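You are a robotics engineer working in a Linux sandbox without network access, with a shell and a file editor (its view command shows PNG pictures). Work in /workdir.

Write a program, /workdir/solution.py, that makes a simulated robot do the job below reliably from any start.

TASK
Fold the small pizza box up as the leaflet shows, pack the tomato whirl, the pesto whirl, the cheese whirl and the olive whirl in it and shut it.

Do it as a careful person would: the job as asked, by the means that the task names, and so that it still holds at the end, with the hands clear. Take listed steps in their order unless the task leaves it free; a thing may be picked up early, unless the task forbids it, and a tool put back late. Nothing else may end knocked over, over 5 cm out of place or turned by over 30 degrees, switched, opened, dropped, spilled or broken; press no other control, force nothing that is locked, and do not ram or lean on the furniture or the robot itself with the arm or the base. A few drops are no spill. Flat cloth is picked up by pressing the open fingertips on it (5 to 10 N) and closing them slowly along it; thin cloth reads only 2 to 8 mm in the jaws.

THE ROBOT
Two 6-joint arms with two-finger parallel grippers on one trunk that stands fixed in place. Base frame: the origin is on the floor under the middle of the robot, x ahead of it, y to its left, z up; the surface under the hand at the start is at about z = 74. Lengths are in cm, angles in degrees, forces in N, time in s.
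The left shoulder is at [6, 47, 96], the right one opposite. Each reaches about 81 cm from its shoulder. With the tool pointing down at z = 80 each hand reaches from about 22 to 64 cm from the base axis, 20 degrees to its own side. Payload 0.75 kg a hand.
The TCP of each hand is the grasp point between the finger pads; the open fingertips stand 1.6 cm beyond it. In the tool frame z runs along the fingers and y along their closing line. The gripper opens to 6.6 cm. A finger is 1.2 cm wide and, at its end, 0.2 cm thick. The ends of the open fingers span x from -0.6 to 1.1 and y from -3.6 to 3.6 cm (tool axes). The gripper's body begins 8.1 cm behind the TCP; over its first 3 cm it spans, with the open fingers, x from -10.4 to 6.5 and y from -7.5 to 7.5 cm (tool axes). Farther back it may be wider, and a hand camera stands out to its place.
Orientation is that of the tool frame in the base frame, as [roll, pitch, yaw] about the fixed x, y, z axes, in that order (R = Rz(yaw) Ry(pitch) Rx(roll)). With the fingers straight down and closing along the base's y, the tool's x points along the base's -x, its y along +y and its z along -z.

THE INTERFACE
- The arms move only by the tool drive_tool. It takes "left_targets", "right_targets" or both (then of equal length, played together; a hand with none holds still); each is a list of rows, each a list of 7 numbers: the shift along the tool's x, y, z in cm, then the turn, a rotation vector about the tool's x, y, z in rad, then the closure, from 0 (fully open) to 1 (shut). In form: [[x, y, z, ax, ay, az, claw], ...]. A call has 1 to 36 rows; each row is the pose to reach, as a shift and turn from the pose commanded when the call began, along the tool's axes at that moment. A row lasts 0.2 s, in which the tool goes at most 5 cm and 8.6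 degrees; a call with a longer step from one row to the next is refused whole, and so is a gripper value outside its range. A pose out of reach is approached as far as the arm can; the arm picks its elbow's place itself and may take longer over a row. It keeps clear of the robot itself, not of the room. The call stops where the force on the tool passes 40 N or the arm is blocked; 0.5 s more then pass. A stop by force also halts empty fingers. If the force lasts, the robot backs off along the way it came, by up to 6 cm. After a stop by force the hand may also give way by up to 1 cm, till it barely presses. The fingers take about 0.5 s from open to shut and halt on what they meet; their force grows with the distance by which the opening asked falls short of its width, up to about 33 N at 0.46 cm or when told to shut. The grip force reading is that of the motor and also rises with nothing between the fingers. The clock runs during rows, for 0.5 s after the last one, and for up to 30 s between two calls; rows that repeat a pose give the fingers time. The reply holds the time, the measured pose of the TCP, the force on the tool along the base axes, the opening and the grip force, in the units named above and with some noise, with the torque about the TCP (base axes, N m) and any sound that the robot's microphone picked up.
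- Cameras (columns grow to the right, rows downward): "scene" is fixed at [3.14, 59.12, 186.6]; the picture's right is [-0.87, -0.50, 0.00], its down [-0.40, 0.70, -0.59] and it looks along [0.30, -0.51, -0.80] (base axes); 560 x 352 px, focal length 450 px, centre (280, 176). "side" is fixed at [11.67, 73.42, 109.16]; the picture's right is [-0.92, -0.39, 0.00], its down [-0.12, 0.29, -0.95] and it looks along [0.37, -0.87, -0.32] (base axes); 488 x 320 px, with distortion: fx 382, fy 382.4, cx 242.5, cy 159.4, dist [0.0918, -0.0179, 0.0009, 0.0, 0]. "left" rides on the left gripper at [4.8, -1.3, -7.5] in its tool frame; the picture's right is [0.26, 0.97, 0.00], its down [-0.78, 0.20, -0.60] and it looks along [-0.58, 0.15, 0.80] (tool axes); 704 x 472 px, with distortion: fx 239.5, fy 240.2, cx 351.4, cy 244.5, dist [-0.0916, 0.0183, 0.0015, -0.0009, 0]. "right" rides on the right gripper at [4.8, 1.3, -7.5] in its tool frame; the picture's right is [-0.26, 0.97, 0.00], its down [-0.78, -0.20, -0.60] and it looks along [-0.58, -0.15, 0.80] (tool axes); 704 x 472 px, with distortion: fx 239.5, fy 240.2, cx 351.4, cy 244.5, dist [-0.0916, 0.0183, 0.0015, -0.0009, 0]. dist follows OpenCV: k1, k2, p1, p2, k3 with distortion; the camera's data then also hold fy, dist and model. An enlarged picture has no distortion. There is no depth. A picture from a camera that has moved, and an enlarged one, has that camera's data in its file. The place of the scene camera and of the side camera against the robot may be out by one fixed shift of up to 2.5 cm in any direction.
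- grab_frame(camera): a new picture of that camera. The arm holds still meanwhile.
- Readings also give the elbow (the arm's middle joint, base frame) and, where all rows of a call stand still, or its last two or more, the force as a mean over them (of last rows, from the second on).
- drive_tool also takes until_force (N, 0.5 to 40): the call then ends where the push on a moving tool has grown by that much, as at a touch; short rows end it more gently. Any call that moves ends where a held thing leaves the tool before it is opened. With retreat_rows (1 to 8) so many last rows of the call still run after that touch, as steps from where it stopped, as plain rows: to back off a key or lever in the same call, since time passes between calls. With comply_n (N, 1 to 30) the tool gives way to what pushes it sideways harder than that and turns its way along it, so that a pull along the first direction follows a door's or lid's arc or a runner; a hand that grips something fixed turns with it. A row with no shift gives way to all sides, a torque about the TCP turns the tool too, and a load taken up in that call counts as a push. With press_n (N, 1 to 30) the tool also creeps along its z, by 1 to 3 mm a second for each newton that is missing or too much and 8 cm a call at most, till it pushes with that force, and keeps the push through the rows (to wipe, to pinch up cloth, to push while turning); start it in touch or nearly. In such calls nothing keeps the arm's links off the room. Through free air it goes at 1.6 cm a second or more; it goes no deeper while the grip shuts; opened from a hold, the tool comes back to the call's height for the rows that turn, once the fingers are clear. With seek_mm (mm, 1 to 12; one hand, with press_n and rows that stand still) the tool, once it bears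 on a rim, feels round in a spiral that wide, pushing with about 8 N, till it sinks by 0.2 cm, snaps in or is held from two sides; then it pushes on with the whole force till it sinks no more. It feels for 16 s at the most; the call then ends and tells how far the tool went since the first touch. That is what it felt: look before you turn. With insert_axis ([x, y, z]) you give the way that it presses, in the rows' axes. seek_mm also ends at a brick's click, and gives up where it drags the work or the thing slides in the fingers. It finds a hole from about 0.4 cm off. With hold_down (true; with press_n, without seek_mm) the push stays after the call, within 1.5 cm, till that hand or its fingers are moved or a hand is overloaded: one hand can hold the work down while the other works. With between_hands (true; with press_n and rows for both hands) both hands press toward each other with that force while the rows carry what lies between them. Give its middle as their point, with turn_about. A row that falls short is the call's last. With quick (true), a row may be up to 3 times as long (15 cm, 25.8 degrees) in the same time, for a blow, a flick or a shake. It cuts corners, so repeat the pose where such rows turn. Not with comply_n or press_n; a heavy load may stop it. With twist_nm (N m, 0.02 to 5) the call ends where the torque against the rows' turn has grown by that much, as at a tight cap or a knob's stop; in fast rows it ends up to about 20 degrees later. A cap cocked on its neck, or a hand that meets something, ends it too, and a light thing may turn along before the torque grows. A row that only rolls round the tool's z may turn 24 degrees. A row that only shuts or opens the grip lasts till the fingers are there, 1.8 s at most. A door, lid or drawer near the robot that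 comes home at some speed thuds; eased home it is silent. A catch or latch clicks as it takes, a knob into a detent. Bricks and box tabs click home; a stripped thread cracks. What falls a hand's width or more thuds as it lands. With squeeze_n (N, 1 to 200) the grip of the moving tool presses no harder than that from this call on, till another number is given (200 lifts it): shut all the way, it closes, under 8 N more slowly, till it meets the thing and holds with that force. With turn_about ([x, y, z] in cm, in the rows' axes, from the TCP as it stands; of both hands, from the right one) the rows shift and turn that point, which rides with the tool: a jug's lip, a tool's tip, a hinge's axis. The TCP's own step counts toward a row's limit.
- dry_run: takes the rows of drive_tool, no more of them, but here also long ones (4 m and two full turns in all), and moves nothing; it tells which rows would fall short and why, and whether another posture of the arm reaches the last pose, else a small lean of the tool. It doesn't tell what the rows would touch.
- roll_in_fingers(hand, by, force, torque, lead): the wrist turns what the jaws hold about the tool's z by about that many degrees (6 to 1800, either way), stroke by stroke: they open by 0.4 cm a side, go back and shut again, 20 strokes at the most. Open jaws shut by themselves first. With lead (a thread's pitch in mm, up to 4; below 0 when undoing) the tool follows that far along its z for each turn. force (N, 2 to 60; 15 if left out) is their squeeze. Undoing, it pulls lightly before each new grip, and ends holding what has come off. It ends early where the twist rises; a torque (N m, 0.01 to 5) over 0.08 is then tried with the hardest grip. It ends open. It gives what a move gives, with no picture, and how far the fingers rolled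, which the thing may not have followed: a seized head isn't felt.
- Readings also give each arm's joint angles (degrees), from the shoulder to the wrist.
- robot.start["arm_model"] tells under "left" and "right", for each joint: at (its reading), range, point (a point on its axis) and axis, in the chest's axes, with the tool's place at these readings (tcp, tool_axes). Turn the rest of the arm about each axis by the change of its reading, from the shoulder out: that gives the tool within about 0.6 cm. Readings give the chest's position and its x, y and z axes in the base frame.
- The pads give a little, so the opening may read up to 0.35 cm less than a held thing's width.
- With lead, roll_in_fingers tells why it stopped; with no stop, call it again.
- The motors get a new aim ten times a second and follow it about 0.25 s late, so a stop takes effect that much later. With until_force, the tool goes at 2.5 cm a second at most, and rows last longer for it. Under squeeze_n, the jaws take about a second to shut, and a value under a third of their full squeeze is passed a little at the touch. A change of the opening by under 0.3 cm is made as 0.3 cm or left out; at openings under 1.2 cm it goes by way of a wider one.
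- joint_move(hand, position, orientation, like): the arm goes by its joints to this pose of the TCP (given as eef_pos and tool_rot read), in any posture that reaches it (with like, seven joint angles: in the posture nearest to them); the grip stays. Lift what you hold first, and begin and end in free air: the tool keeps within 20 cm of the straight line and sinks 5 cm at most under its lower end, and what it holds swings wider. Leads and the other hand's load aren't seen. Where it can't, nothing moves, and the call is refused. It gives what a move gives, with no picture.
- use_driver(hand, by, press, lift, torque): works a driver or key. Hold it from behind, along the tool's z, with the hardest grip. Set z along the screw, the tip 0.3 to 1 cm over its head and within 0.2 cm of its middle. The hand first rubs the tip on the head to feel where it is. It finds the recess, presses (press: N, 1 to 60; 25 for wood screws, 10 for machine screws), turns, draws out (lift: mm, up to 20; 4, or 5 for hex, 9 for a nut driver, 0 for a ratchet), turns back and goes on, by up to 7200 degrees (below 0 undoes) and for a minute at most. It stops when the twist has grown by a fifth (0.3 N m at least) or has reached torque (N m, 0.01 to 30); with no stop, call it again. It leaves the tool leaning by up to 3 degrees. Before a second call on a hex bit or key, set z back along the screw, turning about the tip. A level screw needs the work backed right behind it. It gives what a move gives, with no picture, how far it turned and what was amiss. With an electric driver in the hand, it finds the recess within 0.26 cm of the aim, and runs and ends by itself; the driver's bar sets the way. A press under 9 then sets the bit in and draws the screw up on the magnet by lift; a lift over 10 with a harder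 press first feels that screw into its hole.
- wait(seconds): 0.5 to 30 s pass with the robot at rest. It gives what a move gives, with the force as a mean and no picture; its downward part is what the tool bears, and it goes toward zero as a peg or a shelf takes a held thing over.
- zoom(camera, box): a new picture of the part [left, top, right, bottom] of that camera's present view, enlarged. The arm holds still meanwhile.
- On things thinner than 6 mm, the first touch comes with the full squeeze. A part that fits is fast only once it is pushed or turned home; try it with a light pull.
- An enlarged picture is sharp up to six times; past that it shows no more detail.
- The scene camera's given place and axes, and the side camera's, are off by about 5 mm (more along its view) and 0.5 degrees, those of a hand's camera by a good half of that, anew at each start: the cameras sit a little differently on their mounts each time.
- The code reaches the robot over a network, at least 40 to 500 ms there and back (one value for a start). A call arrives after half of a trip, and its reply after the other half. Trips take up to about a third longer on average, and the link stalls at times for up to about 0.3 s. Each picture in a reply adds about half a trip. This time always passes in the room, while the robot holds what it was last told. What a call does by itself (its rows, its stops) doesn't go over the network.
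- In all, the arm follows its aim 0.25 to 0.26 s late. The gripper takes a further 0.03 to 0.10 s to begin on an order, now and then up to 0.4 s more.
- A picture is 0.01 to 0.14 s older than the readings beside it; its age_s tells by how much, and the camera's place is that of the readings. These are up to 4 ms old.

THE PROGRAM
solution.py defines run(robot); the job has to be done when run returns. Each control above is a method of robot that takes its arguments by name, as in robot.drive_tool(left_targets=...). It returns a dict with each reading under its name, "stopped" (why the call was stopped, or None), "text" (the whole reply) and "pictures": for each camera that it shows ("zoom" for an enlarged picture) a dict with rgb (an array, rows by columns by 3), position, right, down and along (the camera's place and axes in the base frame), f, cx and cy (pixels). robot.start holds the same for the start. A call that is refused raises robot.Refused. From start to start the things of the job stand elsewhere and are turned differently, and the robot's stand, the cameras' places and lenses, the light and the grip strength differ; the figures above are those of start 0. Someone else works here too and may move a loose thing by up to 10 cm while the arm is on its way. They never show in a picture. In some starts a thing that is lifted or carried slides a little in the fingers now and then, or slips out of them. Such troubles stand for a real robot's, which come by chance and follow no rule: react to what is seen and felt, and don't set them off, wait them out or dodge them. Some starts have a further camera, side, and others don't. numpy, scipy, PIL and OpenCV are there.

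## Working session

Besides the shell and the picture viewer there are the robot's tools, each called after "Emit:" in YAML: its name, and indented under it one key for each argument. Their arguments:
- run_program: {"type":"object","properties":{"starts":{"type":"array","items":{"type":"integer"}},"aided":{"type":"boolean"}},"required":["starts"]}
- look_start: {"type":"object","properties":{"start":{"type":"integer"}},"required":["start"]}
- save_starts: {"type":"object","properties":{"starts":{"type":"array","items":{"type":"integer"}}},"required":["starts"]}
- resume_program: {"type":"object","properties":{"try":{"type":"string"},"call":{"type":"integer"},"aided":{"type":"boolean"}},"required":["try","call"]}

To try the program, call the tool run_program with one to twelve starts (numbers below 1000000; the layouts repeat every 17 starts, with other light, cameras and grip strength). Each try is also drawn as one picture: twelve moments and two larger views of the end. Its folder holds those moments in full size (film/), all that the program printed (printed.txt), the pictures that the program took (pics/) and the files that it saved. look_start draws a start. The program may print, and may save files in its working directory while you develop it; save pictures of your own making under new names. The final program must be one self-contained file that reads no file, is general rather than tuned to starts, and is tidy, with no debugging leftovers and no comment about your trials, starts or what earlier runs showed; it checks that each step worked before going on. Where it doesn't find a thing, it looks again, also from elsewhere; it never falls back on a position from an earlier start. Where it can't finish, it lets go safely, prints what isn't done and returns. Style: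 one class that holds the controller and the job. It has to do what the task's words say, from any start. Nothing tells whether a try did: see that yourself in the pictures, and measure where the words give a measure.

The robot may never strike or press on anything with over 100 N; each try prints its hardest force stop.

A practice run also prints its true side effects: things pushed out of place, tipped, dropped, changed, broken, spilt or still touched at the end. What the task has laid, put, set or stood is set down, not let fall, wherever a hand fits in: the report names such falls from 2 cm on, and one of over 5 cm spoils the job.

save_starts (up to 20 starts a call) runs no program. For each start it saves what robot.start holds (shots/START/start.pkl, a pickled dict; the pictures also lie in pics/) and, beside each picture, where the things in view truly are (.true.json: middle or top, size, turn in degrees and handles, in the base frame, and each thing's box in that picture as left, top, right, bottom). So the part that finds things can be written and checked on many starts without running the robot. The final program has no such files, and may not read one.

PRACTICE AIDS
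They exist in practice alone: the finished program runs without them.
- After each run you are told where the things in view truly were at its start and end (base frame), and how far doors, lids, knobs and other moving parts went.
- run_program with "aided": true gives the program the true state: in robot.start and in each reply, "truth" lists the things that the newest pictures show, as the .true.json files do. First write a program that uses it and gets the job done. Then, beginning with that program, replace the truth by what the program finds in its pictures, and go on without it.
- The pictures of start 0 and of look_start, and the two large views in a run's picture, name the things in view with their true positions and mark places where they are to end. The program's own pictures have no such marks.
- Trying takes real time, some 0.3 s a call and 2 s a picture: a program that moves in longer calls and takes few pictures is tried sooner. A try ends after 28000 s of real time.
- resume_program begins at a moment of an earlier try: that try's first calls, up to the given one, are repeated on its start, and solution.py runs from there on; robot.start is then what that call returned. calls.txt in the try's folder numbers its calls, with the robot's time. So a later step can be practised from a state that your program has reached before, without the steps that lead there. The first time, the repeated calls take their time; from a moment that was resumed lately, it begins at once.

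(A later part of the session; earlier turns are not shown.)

Emit:
run_program:
  starts: [9,1,6]
  aided: true

```text
start 9: the program ran to its end; ended at 553 s after 304 calls; force stops 5, the hardest at 44 N; side effects: none; picture: runs/073_start9/film.png
truly, at the start (base frame, cm): small pizza box middle [44.3, 6.6, 74.1], turned -179.0 degrees; tomato whirl middle [32.5, -37.8, 75.5], turned -96.0 degrees; small pizza box inside top [44.3, 6.4, 74.3], turned -179.0 degrees; pesto whirl middle [31.6, -46.3, 75.5], turned -26.0 degrees; cheese whirl middle [41.1, -38.7, 75.5], turned 44.0 degrees; olive whirl middle [40.2, -47.2, 75.5], turned 114.0 degrees; small pizza box right back ear middle [33.8, -4.8, 74.1], turned to 0.0 degrees (shut 90.0, open 0.0); small pizza box right side middle [33.5, 6.4, 74.1], turned to -0.0 degrees (shut 90.0, open 0.0); small pizza box right lid wing middle [35.0, -15.9, 74.1], turned to 0.0 degrees (shut 90.0, open 0.0); small pizza box back wall middle [44.5, -4.6, 74.1], turned to -0.0 degrees (shut 90.0, open 0.0); small baking tray middle [36.3, -42.5, 74.5], turned -96.0 degrees; small pizza box right front ear middle [33.3, 17.6, 74.1], turned to -0.0 degrees (shut 90.0, open 0.0); small pizza box lid middle [44.7, -15.3, 74.1], turned to 0.0 degrees (shut 90.0, open 0.0); small pizza box front wall middle [44.0, 17.8, 74.1], turned to -0.0 degrees (shut 90.0, open 0.0); small pizza box left back ear middle [55.2, -4.4, 74.1], turned to 0.0 degrees (shut 90.0, open 0.0); small pizza box wall top middle [44.0, 20.7, 74.1], turned to -0.0 degrees (shut 90.0, open 0.0)
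truly, at the end (base frame, cm): small pizza box middle [41.6, 16.5, 74.1], turned -175.0 degrees; tomato whirl middle [32.5, -37.8, 75.5], turned -96.0 degrees; small pizza box inside top [41.6, 16.4, 74.3], turned -175.0 degrees; pesto whirl middle [31.6, -46.3, 75.5], turned -26.0 degrees; cheese whirl middle [41.1, -38.7, 75.5], turned 44.0 degrees; olive whirl middle [40.2, -47.2, 75.5], turned 114.0 degrees; small pizza box inner wall middle [40.2, 33.4, 74.2], turned to -0.0 degrees (shut 90.0, open 0.0); small pizza box wall top middle [40.4, 30.6, 74.2], turned to -0.0 degrees (shut 90.0, open 0.0); small pizza box front wall middle [40.7, 27.7, 74.2], turned to 0.0 degrees (shut 90.0, open 0.0); small pizza box right front ear middle [30.0, 26.8, 74.2], turned to 0.1 degrees (shut 90.0, open 0.0); small pizza box left front ear middle [51.3, 28.7, 74.2], turned to 0.2 degrees (shut 90.0, open 0.0); small baking tray middle [36.3, -42.5, 74.5], turned -96.0 degrees; small pizza box lid flap middle [44.4, -15.5, 74.2], turned to 0.0 degrees (shut 90.0, open 0.0); small pizza box right side middle [30.9, 15.6, 74.2], turned to 0.1 degrees (shut 90.0, open 0.0); small pizza box right lid wing middle [33.9, -6.5, 74.2], turned to 0.1 degrees (shut 90.0, open 0.0); small pizza box left side middle [52.3, 17.4, 74.2], turned to 0.1 degrees (shut 90.0, open 0.0)
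truly, parts that move: small pizza box right back ear turns from 90 (shut) to 0 (open) degrees: 0 at the start, 0 to 0.3 on the way, 0.3 at the end; small pizza box right side turns from 90 (shut) to 0 (open) degrees: -0 at the start, -0 to 13.9 on the way, 0.1 at the end; small pizza box right lid wing turns from 90 (shut) to 0 (open) degrees: 0 at the start, 0 to 0.1 on the way, 0.1 at the end; small pizza box back wall turns from 90 (shut) to 0 (open) degrees: -0 at the start, -0 to 0.1 on the way, -0 at the end; small pizza box right front ear turns from 90 (shut) to 0 (open) degrees: -0 at the start, -0 to 0.3 on the way, 0.1 at the end; small pizza box lid turns from 90 (shut) to 0 (open) degrees: 0 at the start, 0 to 0 on the way, 0 at the end; small pizza box front wall turns from 90 (shut) to 0 (open) degrees: -0 at the start, -0 to 0.2 on the way, 0 at the end; small pizza box left back ear turns from 90 (shut) to 0 (open) degrees: 0 at the start, 0 to 0.4 on the way, 0.3 at the end

start 1: the program ran to its end; ended at 642 s after 306 calls; force stops 0; side effects: none; picture: runs/073_start1/film.png
truly, at the start (base frame, cm): small pizza box middle [41.1, 13.0, 74.1], turned 175.0 degrees; tomato whirl middle [48.4, -27.9, 75.5], turned -99.0 degrees; small pizza box inside top [41.0, 12.9, 74.3], turned 175.0 degrees; pesto whirl middle [47.1, -36.4, 75.5], turned -29.0 degrees; cheese whirl middle [56.9, -29.2, 75.5], turned 41.0 degrees; olive whirl middle [55.6, -37.7, 75.5], turned 111.0 degrees; small pizza box right back ear middle [29.5, 2.7, 74.1], turned to 0.0 degrees (shut 90.0, open 0.0); small pizza box lid flap middle [38.5, -19.0, 74.1], turned to 0.0 degrees (shut 90.0, open 0.0); small pizza box right lid wing middle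 [29.6, -8.4, 74.1], turned to 0.0 degrees (shut 90.0, open 0.0); small pizza box back wall middle [40.2, 1.9, 74.1], turned to -0.0 degrees (shut 90.0, open 0.0); small pizza box lid middle [39.3, -8.8, 74.1], turned to 0.0 degrees (shut 90.0, open 0.0); small pizza box right side middle [30.4, 13.9, 74.1], turned to -0.0 degrees (shut 90.0, open 0.0); small baking tray middle [52.0, -32.8, 74.5], turned -99.0 degrees; small pizza box left back ear middle [50.8, 1.1, 74.1], turned to 0.0 degrees (shut 90.0, open 0.0); small pizza box left lid wing middle [49.0, -9.9, 74.1], turned to 0.0 degrees (shut 90.0, open 0.0); small pizza box right front ear middle [31.3, 25.1, 74.1], turned to -0.0 degrees (shut 90.0, open 0.0)
truly, at the end (base frame, cm): small pizza box middle [37.7, 14.8, 74.1], turned 179.0 degrees; tomato whirl middle [48.4, -27.9, 75.5], turned -99.0 degrees; small pizza box inside top [37.7, 14.7, 74.3], turned 179.0 degrees; pesto whirl middle [47.1, -36.4, 75.5], turned -29.0 degrees; cheese whirl middle [56.9, -29.2, 75.5], turned 41.0 degrees; olive whirl middle [55.6, -37.7, 75.5], turned 111.0 degrees; small pizza box inner wall middle [37.9, 31.8, 74.2], turned to -0.0 degrees (shut 90.0, open 0.0); small pizza box wall top middle [37.8, 29.0, 74.2], turned to -0.0 degrees (shut 90.0, open 0.0); small pizza box right front ear middle [27.1, 26.2, 74.6], turned to -0.1 degrees (shut 90.0, open 0.0); small pizza box front wall middle [37.8, 26.1, 74.2], turned to 0.0 degrees (shut 90.0, open 0.0); small pizza box lid flap middle [37.4, -17.3, 74.1], turned to 0.0 degrees (shut 90.0, open 0.0); small pizza box left front ear middle [48.5, 26.0, 74.2], turned to 0.2 degrees (shut 90.0, open 0.0); small pizza box right side middle [27.0, 14.9, 74.6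], turned to 10.1 degrees (shut 90.0, open 0.0); small pizza box right lid wing middle [27.8, -7.3, 74.2], turned to 0.0 degrees (shut 90.0, open 0.0); small baking tray middle [52.0, -32.8, 74.5], turned -99.0 degrees; small pizza box lid middle [37.5, -7.1, 74.2], turned to -0.0 degrees (shut 90.0, open 0.0)
truly, parts that move: small pizza box right back ear turns from 90 (shut) to 0 (open) degrees: 0 at the start, 0 to 0.1 on the way, 0 at the end; small pizza box lid flap turns from 90 (shut) to 0 (open) degrees: 0 at the start, 0 to 0 on the way, 0 at the end; small pizza box right lid wing turns from 90 (shut) to 0 (open) degrees: 0 at the start, 0 to 0 on the way, 0 at the end; small pizza box back wall turns from 90 (shut) to 0 (open) degrees: -0 at the start, -0 to 0.1 on the way, 0 at the end; small pizza box lid turns from 90 (shut) to 0 (open) degrees: 0 at the start, 0 to 0 on the way, -0 at the end; small pizza box right side turns from 90 (shut) to 0 (open) degrees: -0 at the start, -0 to 26.9 on the way, 10.1 at the end; small pizza box left back ear turns from 90 (shut) to 0 (open) degrees: 0 at the start, 0 to 0.3 on the way, 0.3 at the end; small pizza box left lid wing turns from 90 (shut) to 0 (open) degrees: 0 at the start, 0 to 0.2 on the way, 0.2 at the end

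start 6: the program ran to its end; ended at 532 s after 319 calls; force stops 9, the hardest at 46 N; side effects: none; picture: runs/073_start6/film.png
truly, at the start (base frame, cm): small pizza box middle [41.1, 9.7, 74.1], turned 151.0 degrees; tomato whirl middle [28.7, -32.3, 75.5], turned -98.0 degrees; small pizza box inside top [41.1, 9.5, 74.3], turned 151.0 degrees; pesto whirl middle [27.5, -40.8, 75.5], turned -28.0 degrees; cheese whirl middle [37.2, -33.5, 75.5], turned 42.0 degrees; olive whirl middle [36.0, -42.0, 75.5], turned 112.0 degrees; small baking tray middle [32.4, -37.2, 74.5], turned -98.0 degrees; small pizza box back wall middle [35.7, -0.1, 74.1], turned to -0.0 degrees (shut 90.0, open 0.0); small pizza box right back ear middle [26.4, 5.1, 74.1], turned to 0.0 degrees (shut 90.0, open 0.0); small pizza box right lid wing middle [21.9, -5.1, 74.1], turned to 0.0 degrees (shut 90.0, open 0.0); small pizza box lid middle [30.5, -9.5, 74.1], turned to 0.0 degrees (shut 90.0, open 0.0); small pizza box left lid wing middle [38.8, -14.5, 74.1], turned to 0.0 degrees (shut 90.0, open 0.0); small pizza box left back ear middle [45.1, -5.3, 74.1], turned to 0.0 degrees (shut 90.0, open 0.0); small pizza box right side middle [31.8, 14.9, 74.1], turned to -0.0 degrees (shut 90.0, open 0.0); small pizza box lid flap middle [25.5, -18.4, 74.1], turned to 0.0 degrees (shut 90.0, open 0.0); small pizza box left side middle [50.5, 4.5, 74.1], turned to -0.0 degrees (shut 90.0, open 0.0)
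truly, at the end (base frame, cm): small pizza box middle [39.6, 17.5, 74.1], turned 156.0 degrees; tomato whirl middle [28.7, -32.3, 75.5], turned -98.0 degrees; small pizza box inside top [39.5, 17.4, 74.3], turned 156.0 degrees; pesto whirl middle [27.5, -40.8, 75.5], turned -28.0 degrees; cheese whirl middle [37.2, -33.5, 75.5], turned 42.0 degrees; olive whirl middle [36.0, -42.0, 75.5], turned 112.0 degrees; small pizza box right front ear middle [34.5, 32.2, 74.2], turned to 0.1 degrees (shut 90.0, open 0.0); small pizza box wall top middle [45.4, 30.4, 74.2], turned to 0.0 degrees (shut 90.0, open 0.0); small pizza box inner wall middle [46.6, 33.0, 74.2], turned to 0.0 degrees (shut 90.0, open 0.0); small pizza box front wall middle [44.2, 27.8, 74.2], turned to 0.0 degrees (shut 90.0, open 0.0); small baking tray middle [32.4, -37.2, 74.5], turned -98.0 degrees; small pizza box right side middle [29.8, 21.9, 74.2], turned to 0.3 degrees (shut 90.0, open 0.0); small pizza box lid flap middle [26.4, -11.8, 74.2], turned to 0.0 degrees (shut 90.0, open 0.0); small pizza box left front ear middle [54.0, 23.4, 74.2], turned to 0.4 degrees (shut 90.0, open 0.0); small pizza box left lid wing middle [39.3, -6.7, 74.2], turned to 0.3 degrees (shut 90.0, open 0.0); small pizza box right back ear middle [25.3, 11.7, 74.2], turned to 0.4 degrees (shut 90.0, open 0.0)
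truly, parts that move: small pizza box back wall turns from 90 (shut) to 0 (open) degrees: -0 at the start, -0 to 0.1 on the way, -0 at the end; small pizza box right back ear turns from 90 (shut) to 0 (open) degrees: 0 at the start, 0 to 0.4 on the way, 0.4 at the end; small pizza box right lid wing turns from 90 (shut) to 0 (open) degrees: 0 at the start, 0 to 0.1 on the way, 0.1 at the end; small pizza box lid turns from 90 (shut) to 0 (open) degrees: 0 at the start, 0 to 0 on the way, -0 at the end; small pizza box left lid wing turns from 90 (shut) to 0 (open) degrees: 0 at the start, 0 to 0.3 on the way, 0.3 at the end; small pizza box left back ear turns from 90 (shut) to 0 (open) degrees: 0 at the start, 0 to 0.4 on the way, 0.4 at the end; small pizza box right side turns from 90 (shut) to 0 (open) degrees: -0 at the start, -0 to 13.8 on the way, 0.3 at the end; small pizza box lid flap turns from 90 (shut) to 0 (open) degrees: 0 at the start, 0 to 0 on the way, 0 at the end
```

```bash
cd /workdir; for s in 9 1 6; do echo "-- $s"; grep '^R' runs/073_start$s/log.txt | sort -s -k2,2 | cut -c3- | sed 's/skim//; s/ps//'; done
```

```text
-- 9
l 0 2 P14 G8 ok1 e1 0.44,0.16 e2 0.41,0.01 w6.07 g6 F20 a13
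l 0.1 0 P14 G8 ok1 e1 0.07,0.14 e2 0.09,0.04 w5.98 g8 F19 a13
l 0.2 0 P14 G8 ok1 e1 0.34,-0.01 e2 0.35,0.04 w6.00 g6 F21 a13
l 0.1 0 P18 G11 ok1 e1 0.34,0.01 e2 0.42,0.01 w6.05 g9 F22 a14
l 0.2 0 P18 G11 ok1 e1 0.08,-0.00 e2 0.16,0.09 w6.00 g9 F22 a13
l 0 2 P18 G11 ok1 e1 0.17,0.13 e2 0.25,0.08 w6.00 g10 F24 a14
l 0.2 0 P20 G14 ok1 e1 0.37,-0.03 e2 0.43,0.06 w6.44 g12 F23 a14
l 0 2 P20 G14 ok1 e1 0.43,0.10 e2 0.51,0.05 w5.89 g12 F24 a12
l 0.1 0 P20 G14 ok1 e1 0.16,0.08 e2 0.24,0.06 w6.03 g14 F24 a13
l 0 2 P14 G8 ok1 e1 0.30,0.15 e2 0.28,0.01 w6.12 g7 F21 a13
l 0.1 0 P14 G8 ok1 e1 0.09,0.02 e2 0.14,0.11 w5.93 g8 F19 a13
l 0.2 0 P14 G8 ok1 e1 0.19,-0.07 e2 0.21,0.07 w5.96 g8 F21 a13
l 0.1 0 P18 G11 ok1 e1 0.13,0.09 e2 0.21,0.04 w5.98 g9 F22 a13
l 0.2 0 P18 G11 ok1 e1 0.59,-0.08 e2 0.63,0.07 w6.00 g10 F21 a13
l 0 2 P18 G11 ok1 e1 0.49,0.15 e2 0.50,0.10 w6.00 g10 F22 a13
l 0.2 0 P20 G14 ok1 e1 0.25,-0.08 e2 0.38,0.06 w6.03 g12 F25 a14
l 0 2 P20 G14 ok1 e1 0.49,0.14 e2 0.50,0.04 w6.00 g14 F26 a14
l 0.1 0 P20 G14 ok1 e1 0.55,0.10 e2 0.52,0.05 w5.91 g12 F24 a12
r 0 2 P14 G8 ok1 e1 0.72,0.01 e2 0.70,0.02 w5.80 g7 F29 a13
r 0.1 0 P14 G8 ok1 e1 0.22,-0.05 e2 0.16,0.06 w5.98 g7 F21 a13
r 0.2 0 P14 G8 ok1 e1 0.23,-0.15 e2 0.18,0.04 w5.89 g7 F28 a13
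r 0.1 0 P18 G11 ok1 e1 0.08,-0.01 e2 0.06,0.06 w6.00 g9 F23 a13
r 0.2 0 P18 G11 ok1 e1 0.14,-0.10 e2 0.13,0.03 w5.84 g9 F26 a12
r 0 2 P18 G11 ok1 e1 0.76,0.06 e2 0.67,-0.02 w5.82 g9 F35 a13
r 0.2 0 P20 G14 ok1 e1 0.12,-0.09 e2 0.09,0.04 w6.00 g12 F33 a13
r 0 2 P20 G14 ok0 e1 0.89,0.01 e2 0.79,-0.04 w6.16 g0 F4 a1
r 0.1 0 P20 G14 ok1 e1 0.12,0.02 e2 0.05,0.06 w6.00 g13 F30 a13
r 0 2 P14 G8 ok1 e1 0.77,0.04 e2 0.70,0.03 w5.89 g7 F25 a12
r 0.1 0 P14 G8 ok1 e1 0.52,-0.09 e2 0.44,-0.00 w5.98 g6 F34 a14
r 0.2 0 P14 G8 ok1 e1 0.12,0.02 e2 0.10,0.04 w5.84 g6 F29 a13
r 0.1 0 P18 G11 ok1 e1 0.14,-0.02 e2 0.16,-0.01 w5.96 g10 F31 a13
r 0.2 0 P18 G11 ok1 e1 -0.00,0.04 e2 -0.00,0.03 w5.96 g11 F28 a13
r 0 2 P18 G11 ok1 e1 0.52,0.03 e2 0.54,-0.02 w5.98 g9 F35 a14
r 0.2 0 P20 G14 ok1 e1 0.55,-0.17 e2 0.46,0.06 w6.05 g13 F36 a14
r 0 2 P20 G14 ok0 e1 0.83,0.00 e2 0.00,0.00 w6.60 g0 F4 a0
r 0.1 0 P20 G14 ok1 e1 0.05,0.13 e2 0.11,0.05 w5.96 g13 F30 a13
-- 1
l 0 2 P14 G8 ok1 e1 0.31,0.14 e2 0.32,0.05 w5.94 g8 F19 a12
l 0.1 0 P14 G8 ok1 e1 0.35,-0.01 e2 0.32,0.05 w5.96 g7 F20 a13
l 0.2 0 P14 G8 ok1 e1 0.22,-0.12 e2 0.24,0.07 w5.90 g7 F20 a12
l 0.1 0 P18 G11 ok1 e1 0.16,0.00 e2 0.18,0.05 w5.88 g9 F21 a12
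l 0.2 0 P18 G11 ok1 e1 0.01,-0.16 e2 0.04,0.02 w5.82 g10 F18 a12
l 0 2 P18 G11 ok1 e1 0.37,0.05 e2 0.40,-0.01 w5.94 g10 F22 a13
l 0.2 0 P20 G14 ok1 e1 0.08,-0.17 e2 0.12,-0.03 w5.84 g12 F22 a12
l 0 2 P20 G14 ok1 e1 0.32,0.06 e2 0.32,0.01 w5.86 g15 F22 a12
l 0.1 0 P20 G14 ok1 e1 0.22,-0.07 e2 0.20,-0.04 w5.65 g13 F22 a12
l 0 2 P14 G8 ok1 e1 0.29,0.02 e2 0.31,0.05 w5.84 g7 F19 a12
l 0.1 0 P14 G8 ok1 e1 0.16,-0.03 e2 0.12,0.00 w5.88 g6 F19 a12
l 0.2 0 P14 G8 ok1 e1 0.11,-0.12 e2 0.14,0.03 w5.84 g7 F19 a12
l 0.1 0 P18 G11 ok1 e1 0.26,-0.12 e2 0.28,-0.09 w5.78 g11 F22 a12
l 0.2 0 P18 G11 ok1 e1 -0.07,-0.27 e2 -0.01,-0.04 w5.67 g13 F19 a11
l 0 2 P18 G11 ok1 e1 0.22,-0.04 e2 0.29,-0.10 w5.90 g9 F22 a12
l 0.2 0 P20 G14 ok1 e1 -0.06,-0.13 e2 -0.10,-0.09 w5.54 g9 F22 a11
l 0 2 P20 G14 ok1 e1 0.27,-0.05 e2 0.24,-0.06 w5.80 g13 F22 a12
l 0.1 0 P20 G14 ok1 e1 0.13,-0.08 e2 0.17,-0.09 w5.86 g14 F23 a12
r 0 2 P14 G8 ok1 e1 0.17,-0.15 e2 0.21,-0.13 w6.38 g9 F25 a16
r 0.1 0 P14 G8 ok1 e1 0.08,-0.04 e2 0.19,-0.14 w6.30 g7 F28 a18
r 0.2 0 P14 G8 ok1 e1 -0.05,-0.07 e2 0.18,-0.16 w6.15 g9 F26 a18
r 0.1 0 P18 G11 ok1 e1 0.09,-0.20 e2 0.17,-0.17 w6.30 g10 F29 a20
r 0.2 0 P18 G11 ok1 e1 -0.08,0.06 e2 0.15,-0.17 w6.09 g9 F24 a20
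r 0 2 P18 G11 ok1 e1 0.16,-0.16 e2 0.14,-0.21 w6.30 g8 F27 a22
r 0.2 0 P20 G14 ok1 e1 0.20,-0.03 e2 0.36,-0.25 w6.15 g12 F29 a22
r 0 2 P20 G14 ok1 e1 0.16,-0.06 e2 0.28,-0.23 w6.24 g12 F25 a23
r 0.1 0 P20 G14 ok1 e1 -0.15,0.11 e2 0.12,-0.21 w6.07 g13 F28 a23
r 0 2 P14 G8 ok1 e1 0.01,-0.10 e2 0.11,-0.21 w6.28 g6 F23 a24
r 0.1 0 P14 G8 ok1 e1 0.07,-0.05 e2 0.30,-0.28 w6.15 g5 F23 a24
r 0.2 0 P14 G8 ok0 e1 0.86,0.54 e2 0.86,0.54 w6.57 g0 F10 a8
r 0.1 0 P18 G11 ok1 e1 0.01,-0.05 e2 0.18,-0.25 w6.17 g9 F26 a24
r 0.2 0 P18 G11 ok1 e1 -0.03,-0.11 e2 0.14,-0.25 w6.17 g9 F26 a25
r 0 2 P18 G11 ok1 e1 0.09,-0.12 e2 0.16,-0.25 w6.28 g9 F23 a26
r 0.2 0 P20 G14 ok1 e1 0.12,-0.10 e2 0.36,-0.28 w6.11 g12 F30 a26
r 0 2 P20 G14 ok1 e1 0.11,-0.13 e2 0.11,-0.24 w6.28 g12 F27 a25
r 0.1 0 P20 G14 ok1 e1 0.07,0.05 e2 0.28,-0.29 w6.09 g13 F26 a27
-- 6
l 0 2 P14 G8 ok1 e1 0.11,0.18 e2 0.09,0.13 w5.96 g6 F21 a13
l 0.1 0 P14 G8 ok1 e1 0.27,0.09 e2 0.28,0.09 w6.04 g10 F17 a13
l 0.2 0 P14 G8 ok1 e1 0.19,-0.05 e2 0.19,0.05 w5.88 g8 F20 a13
l 0.1 0 P18 G11 ok1 e1 0.22,0.07 e2 0.28,0.11 w6.00 g10 F21 a13
l 0.2 0 P18 G11 ok1 e1 0.02,-0.01 e2 0.08,0.13 w5.96 g8 F21 a13
l 0 2 P18 G11 ok1 e1 0.29,0.13 e2 0.22,0.04 w6.04 g10 F20 a13
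l 0.2 0 P20 G14 ok1 e1 0.10,-0.09 e2 0.12,0.10 w5.92 g12 F21 a13
l 0 2 P20 G14 ok1 e1 0.34,0.09 e2 0.31,-0.01 w6.00 g13 F22 a13
l 0.1 0 P20 G14 ok1 e1 0.15,0.08 e2 0.20,0.08 w6.36 g13 F22 a14
l 0 2 P14 G8 ok1 e1 0.44,0.10 e2 0.31,0.05 w6.00 g7 F19 a13
l 0.1 0 P14 G8 ok1 e1 0.12,0.06 e2 0.21,0.15 w5.92 g7 F18 a13
l 0.2 0 P14 G8 ok1 e1 0.13,-0.06 e2 0.22,0.12 w5.92 g7 F18 a13
l 0.1 0 P18 G11 ok1 e1 0.27,0.05 e2 0.27,0.05 w6.08 g9 F20 a13
l 0.2 0 P18 G11 ok1 e1 0.08,-0.03 e2 0.11,0.07 w6.00 g9 F20 a13
l 0 2 P18 G11 ok1 e1 0.51,0.13 e2 0.52,0.04 w5.96 g11 F22 a13
l 0.2 0 P20 G14 ok1 e1 0.05,-0.11 e2 0.14,0.12 w5.92 g12 F22 a13
l 0 2 P20 G14 ok1 e1 0.30,0.20 e2 0.28,0.07 w5.96 g13 F21 a13
l 0.1 0 P20 G14 ok1 e1 0.23,-0.02 e2 0.34,0.07 w6.00 g13 F21 a13
r 0 2 P14 G8 ok0 e1 1.07,-0.03 e2 0.00,0.00 w6.60 g0 F8 a0
r 0.1 0 P14 G8 ok1 e1 0.23,-0.04 e2 0.19,0.04 w6.08 g7 F30 a14
r 0.2 0 P14 G8 ok1 e1 -0.09,-0.07 e2 -0.07,0.09 w5.92 g7 F25 a13
r 0.1 0 P18 G11 ok0 e1 0.68,-0.12 e2 0.00,0.00 w6.60 g1 F6 a0
r 0.2 0 P18 G11 ok1 e1 -0.02,-0.09 e2 -0.05,0.07 w5.96 g9 F30 a13
r 0 2 P18 G11 ok0 e1 1.02,-0.06 e2 0.00,0.00 w6.60 g1 F9 a0
r 0.2 0 P20 G14 ok1 e1 -0.05,-0.13 e2 -0.12,0.08 w5.80 g12 F27 a13
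r 0 2 P20 G14 ok0 e1 0.85,-0.09 e2 0.00,0.00 w6.60 g0 F9 a0
r 0.1 0 P20 G14 ok0 e1 0.89,-0.21 e2 0.00,0.00 w6.60 g0 F7 a0
r 0 2 P14 G8 ok0 e1 1.04,-0.06 e2 0.00,0.00 w6.60 g0 F10 a0
r 0.1 0 P14 G8 ok1 e1 0.82,-0.21 e2 0.75,-0.10 w5.72 g8 F29 a12
r 0.2 0 P14 G8 ok1 e1 -0.03,-0.14 e2 -0.01,-0.00 w5.88 g7 F29 a13
r 0.1 0 P18 G11 ok1 e1 0.71,-0.19 e2 0.12,-0.01 w6.00 g10 F30 a14
r 0.2 0 P18 G11 ok1 e1 0.02,-0.02 e2 0.12,-0.03 w5.96 g9 F29 a13
r 0 2 P18 G11 ok0 e1 0.92,-0.13 e2 0.00,0.00 w6.60 g0 F7 a0
r 0.2 0 P20 G14 ok1 e1 -0.00,-0.02 e2 0.10,-0.03 w5.92 g12 F28 a13
r 0.1 0 P20 G14 ok0 e1 0.74,-0.17 e2 0.00,0.00 w6.60 g0 F9 a0
stuck the left hand was stopped
```

```bash
cd /workdir && awk '/Trying to roll/{f=1} /== 5/{exit} f' runs/072_start1/log.txt | grep -vE 'SAVED|travel' | cut -c1-170 | head -48
```

```text
Trying to roll the front wall in: the front wall has sprung open.
   398 back_off r at -0.2,7.8,10.6 e 0.1,0.3,-0.8 w5.9/5.9 g0 F11,16,-8 | rbe=80 ba=0 rs=76 lbe=77 rfe=84 ls=80 lfe=81 @=37.1,20.3,181
 402 look l ok 56/112  box 37.9,20.6,181 e(0.8,0.3,0) in=61/69 rs=75/76 rfe=91/84 rbe=82/80 ls=79/80 lbe=79/77
 404 look l ok 45/100 [6, 10, 45, 18] box 37.8,20.6,181 e(0.7,0.3,0) fr=47/52 to=39/36 in=65/69
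 406 look r ok 60/146  box 37.9,21.0,181 e(0.8,0.7,0) 
   408 hold_sides r at -0.2,3.5,4.9 e -0.2,-0.2,0.3 w6.6/6.6 g0 F-9,-15,11 | rbe=84 rs=80 @=37.0,20.3,181
   409 hold_sides r at -0.3,3.7,4.7 e -0.3,0.0,0.2 w6.5/6.6 g0 F11,12,17 | rs=82
   410 hold_sides r at -0.4,3.9,4.1 e -0.4,0.3,-0.2 w5.5/5.6 g0 F-4,-10,24 | rbe=80 ba=3 rs=91 lbe=70 rfe=88 fr=50 ls=89 lfe=87 @=36.6,20.5,182 tilt3
   411 hold_sides r at -0.4,3.9,3.8 e -0.4,0.3,-0.1 w4.8/4.7 g1 F-4,-9,26 | ls=92 @=36.6,20.5,182 tilt2
   412 hold_sides r at -0.5,3.9,3.8 e -0.5,0.2,0.1 w4.0/4.0 g0 F-10,-17,27 | ba=0 rs=88 rfe=86 lfe=89 @=36.4,20.4,182
 413 look l ok 26/75 [26, 27] box 37.4,21.1,183 e(1.0,0.7,1) rfe=94/86 lbe=78/70
   415 roll_strip l at -0.0,-13.5,4.0 e -0.0,-0.0,-0.1 w3.1/3.2 g0 F-7,-2,7 | 
   416 roll_strip l at 0.2,-11.6,3.8 e 0.2,-0.1,-0.3 w3.1/3.2 g0 F5,2,-6 | fr=53 to=38
   417 roll_strip l at 0.2,-10.9,4.2 e 0.2,-0.1,-0.1 w3.1/3.1 g0 F8,2,-11 | to=36
   !! 418 ['stopped in row 4 (left hand): the held thing left the tool; the commanded pose is now the measured one']
   419 roll_strip l at 0.2,-9.1,4.6 e 0.2,-0.1,-0.1 w2.8/2.9 g2 F6,4,-10 | rbe=82 lbe=73 rfe=88 fr=70 to=38 in=78 @=36.4,20.3,182 tilt1
   420 roll_strip l at -0.2,-8.0,4.5 e -0.2,-0.0,0.0 w2.8/2.7 g1 F-1,1,-2 | rbe=85 lbe=78 fr=82 @=36.6,20.0,181
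   421 roll_strip l at -0.4,-7.9,4.5 e -0.4,-0.0,0.2 w2.2/2.3 g8 F-4,1,-5 | in=91 @=36.6,19.9,181
   !! 422 ['stopped in row 4 (left hand): the held thing left the tool; the commanded pose is now the measured one']
   423 roll_strip l at -0.4,-7.8,4.3 e -0.4,0.2,0.4 w1.9/1.9 g6 F2,0,-0 | fr=86 in=103
   !! 424 ['stopped in row 4 (left hand): the held thing left the tool; the commanded pose is now the measured one']
   425 roll_strip l at 0.0,-8.2,3.7 e 0.0,-0.0,-0.0 w1.5/1.4 g2 F-8,4,8 | lbe=73 rfe=90 fr=89 to=55 in=107 @=36.3,20.4,182
   426 roll_strip l at -0.1,-7.9,2.9 e -0.1,0.1,-0.0 w1.8/1.8 g2 F-8,4,4 | ls=90
   427 roll_strip l at -0.2,-7.6,2.0 e -0.2,0.1,-0.1 w2.1/2.2 g0 F-9,4,7 | @=36.4,20.3,182
   428 roll_strip l at -0.2,-7.7,1.2 e -0.2,-0.0,-0.2 w3.9/3.9 g2 F-8,6,4 | lbe=71 fr=87 to=48 in=95 @=36.4,20.8,182
   429 roll_strip l at -0.2,-7.7,1.3 e -0.2,0.1,-0.0 w3.2/3.2 g11 F-5,4,-3 | ba=2 rs=86 lbe=73 fr=89 to=34 in=114 @=36.4,20.7,182 tilt2
   430 roll_strip l at -0.0,-7.8,1.3 e -0.0,0.0,-0.0 w2.9/2.8 g7 F10,-7,-1 | lbe=70 to=26 in=122 @=36.3,20.9,182 tilt2
   431 roll_strip l at 0.1,-8.1,1.0 e 0.1,-0.1,-0.2 w2.8/2.4 g29 F11,-7,-3 | lbe=66 to=23 in=126 @=36.2,21.1,182 tilt1
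   432 roll_strip l at 0.2,-8.2,0.9 e 0.2,-0.2,-0.3 w2.8/1.9 g28 F12,-7,-5 | ba=0 lbe=64 @=36.0,21.3,182 tilt1
   433 roll_strip l at 0.2,-8.3,0.9 e 0.2,-0.1,-0.4 w2.7/1.5 g28 F10,-9,-5 | lbe=61 ls=92 @=36.0,21.4,182 tilt2
   434 roll_strip l at 0.2,-8.5,0.8 e 0.2,-0.2,-0.4 w2.7/1.1 g26 F12,-7,-6 | lbe=58 in=128 @=36.0,21.5,182 tilt2
   435 roll_strip l at 0.2,-8.5,1.0 e 0.2,-0.2,-0.3 w2.2/0.7 g33 F11,-6,-5 | rs=88 to=31 @=36.0,21.4,182 tilt2
   436 roll_strip l at 0.2,-8.5,1.1 e 0.2,-0.2,-0.2 w2.2/0.0 g7 F9,-6,-4 | @=36.1,21.3,183 tilt2
   437 roll_strip l at -0.0,-9.5,9.8 e -0.0,0.2,-0.2 w6.6/6.6 g0 F2,-4,-14 | ba=17 lbe=73 to=41 ls=87 in=114 @=35.9,22.2,181 tilt32
   438 settle l at -0.1,-8.1,12.2 e -0.1,-0.0,0.2 w6.6/6.6 g0 F2,-0,-8 | ba=2 rs=78 lbe=67 rfe=84 fr=52 to=34 ls=84 in=75 lfe=82 @=35.6,23.1,178 tilt1
 439 look l FAIL -6/97 [-11, -7, -6] box 36.9,21.9,182 e(1.3,-1.2,4) fr=91/52 to=85/34 in=95/75 rs=88/78 rfe=94/84 lfe=92/82 lbe=78/67
Trying to roll the front wall in: the box isn't where it was expected.
   440 back_off r at -1.7,7.6,17.5 e -0.9,-0.4,5.3 w6.0/6.0 g0 F11,17,-6 | ls=80 @=35.6,23.1,178
   441 settle l at 2.7,-14.8,22.3 e 0.0,0.2,0.1 w6.6/6.6 g0 F2,-2,-9 | li=2
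 444 look l ok 32/98 [32, 1] box 36.9,23.0,178 e(1.3,-0.1,0) in=96/75 rs=74/78 rfe=92/84 rbe=90/84 ls=82/80 lfe=92/81 lbe=75/67
  444 bring [ 36.9  23.  178.1] -> [ 38.  17. 180.]
 446 look l ok 17/73 [17, -15] box 37.0,22.5,178 e(1.4,-0.6,-0) fr=94/52 to=86/34 in=96/75 rbe=92/84 lfe=94/81 lbe=77/67
   !! 449 ['stopped in row 4 (left hand): the force on the tool passed its limit at 48 N (the readings are from after the ']
   449 pull l STOP at -0.3,-7.9,6.2 e 0.0,0.0,0.0 w3.5/3.5 g0 F1,-2,5 | rfe=87 fr=54 lfe=84
Trying to roll the front wall in: the left hand was stopped.
   450 back_off l at -0.4,-8.1,16.3 e -0.2,-0.1,0.2 w5.5/5.5 g0 F2,-1,-8 | rfe=84 fr=50 lfe=80
 453 look l ok 37/97  box 37.0,23.2,178 e(1.4,0.1,0) in=96/75 rs=75/78 rbe=87/84 ls=81/80 lfe=94/80 lbe=72/67
  453 bring [ 37.   23.2 178.4] -> [ 38.  17. 180.]
```

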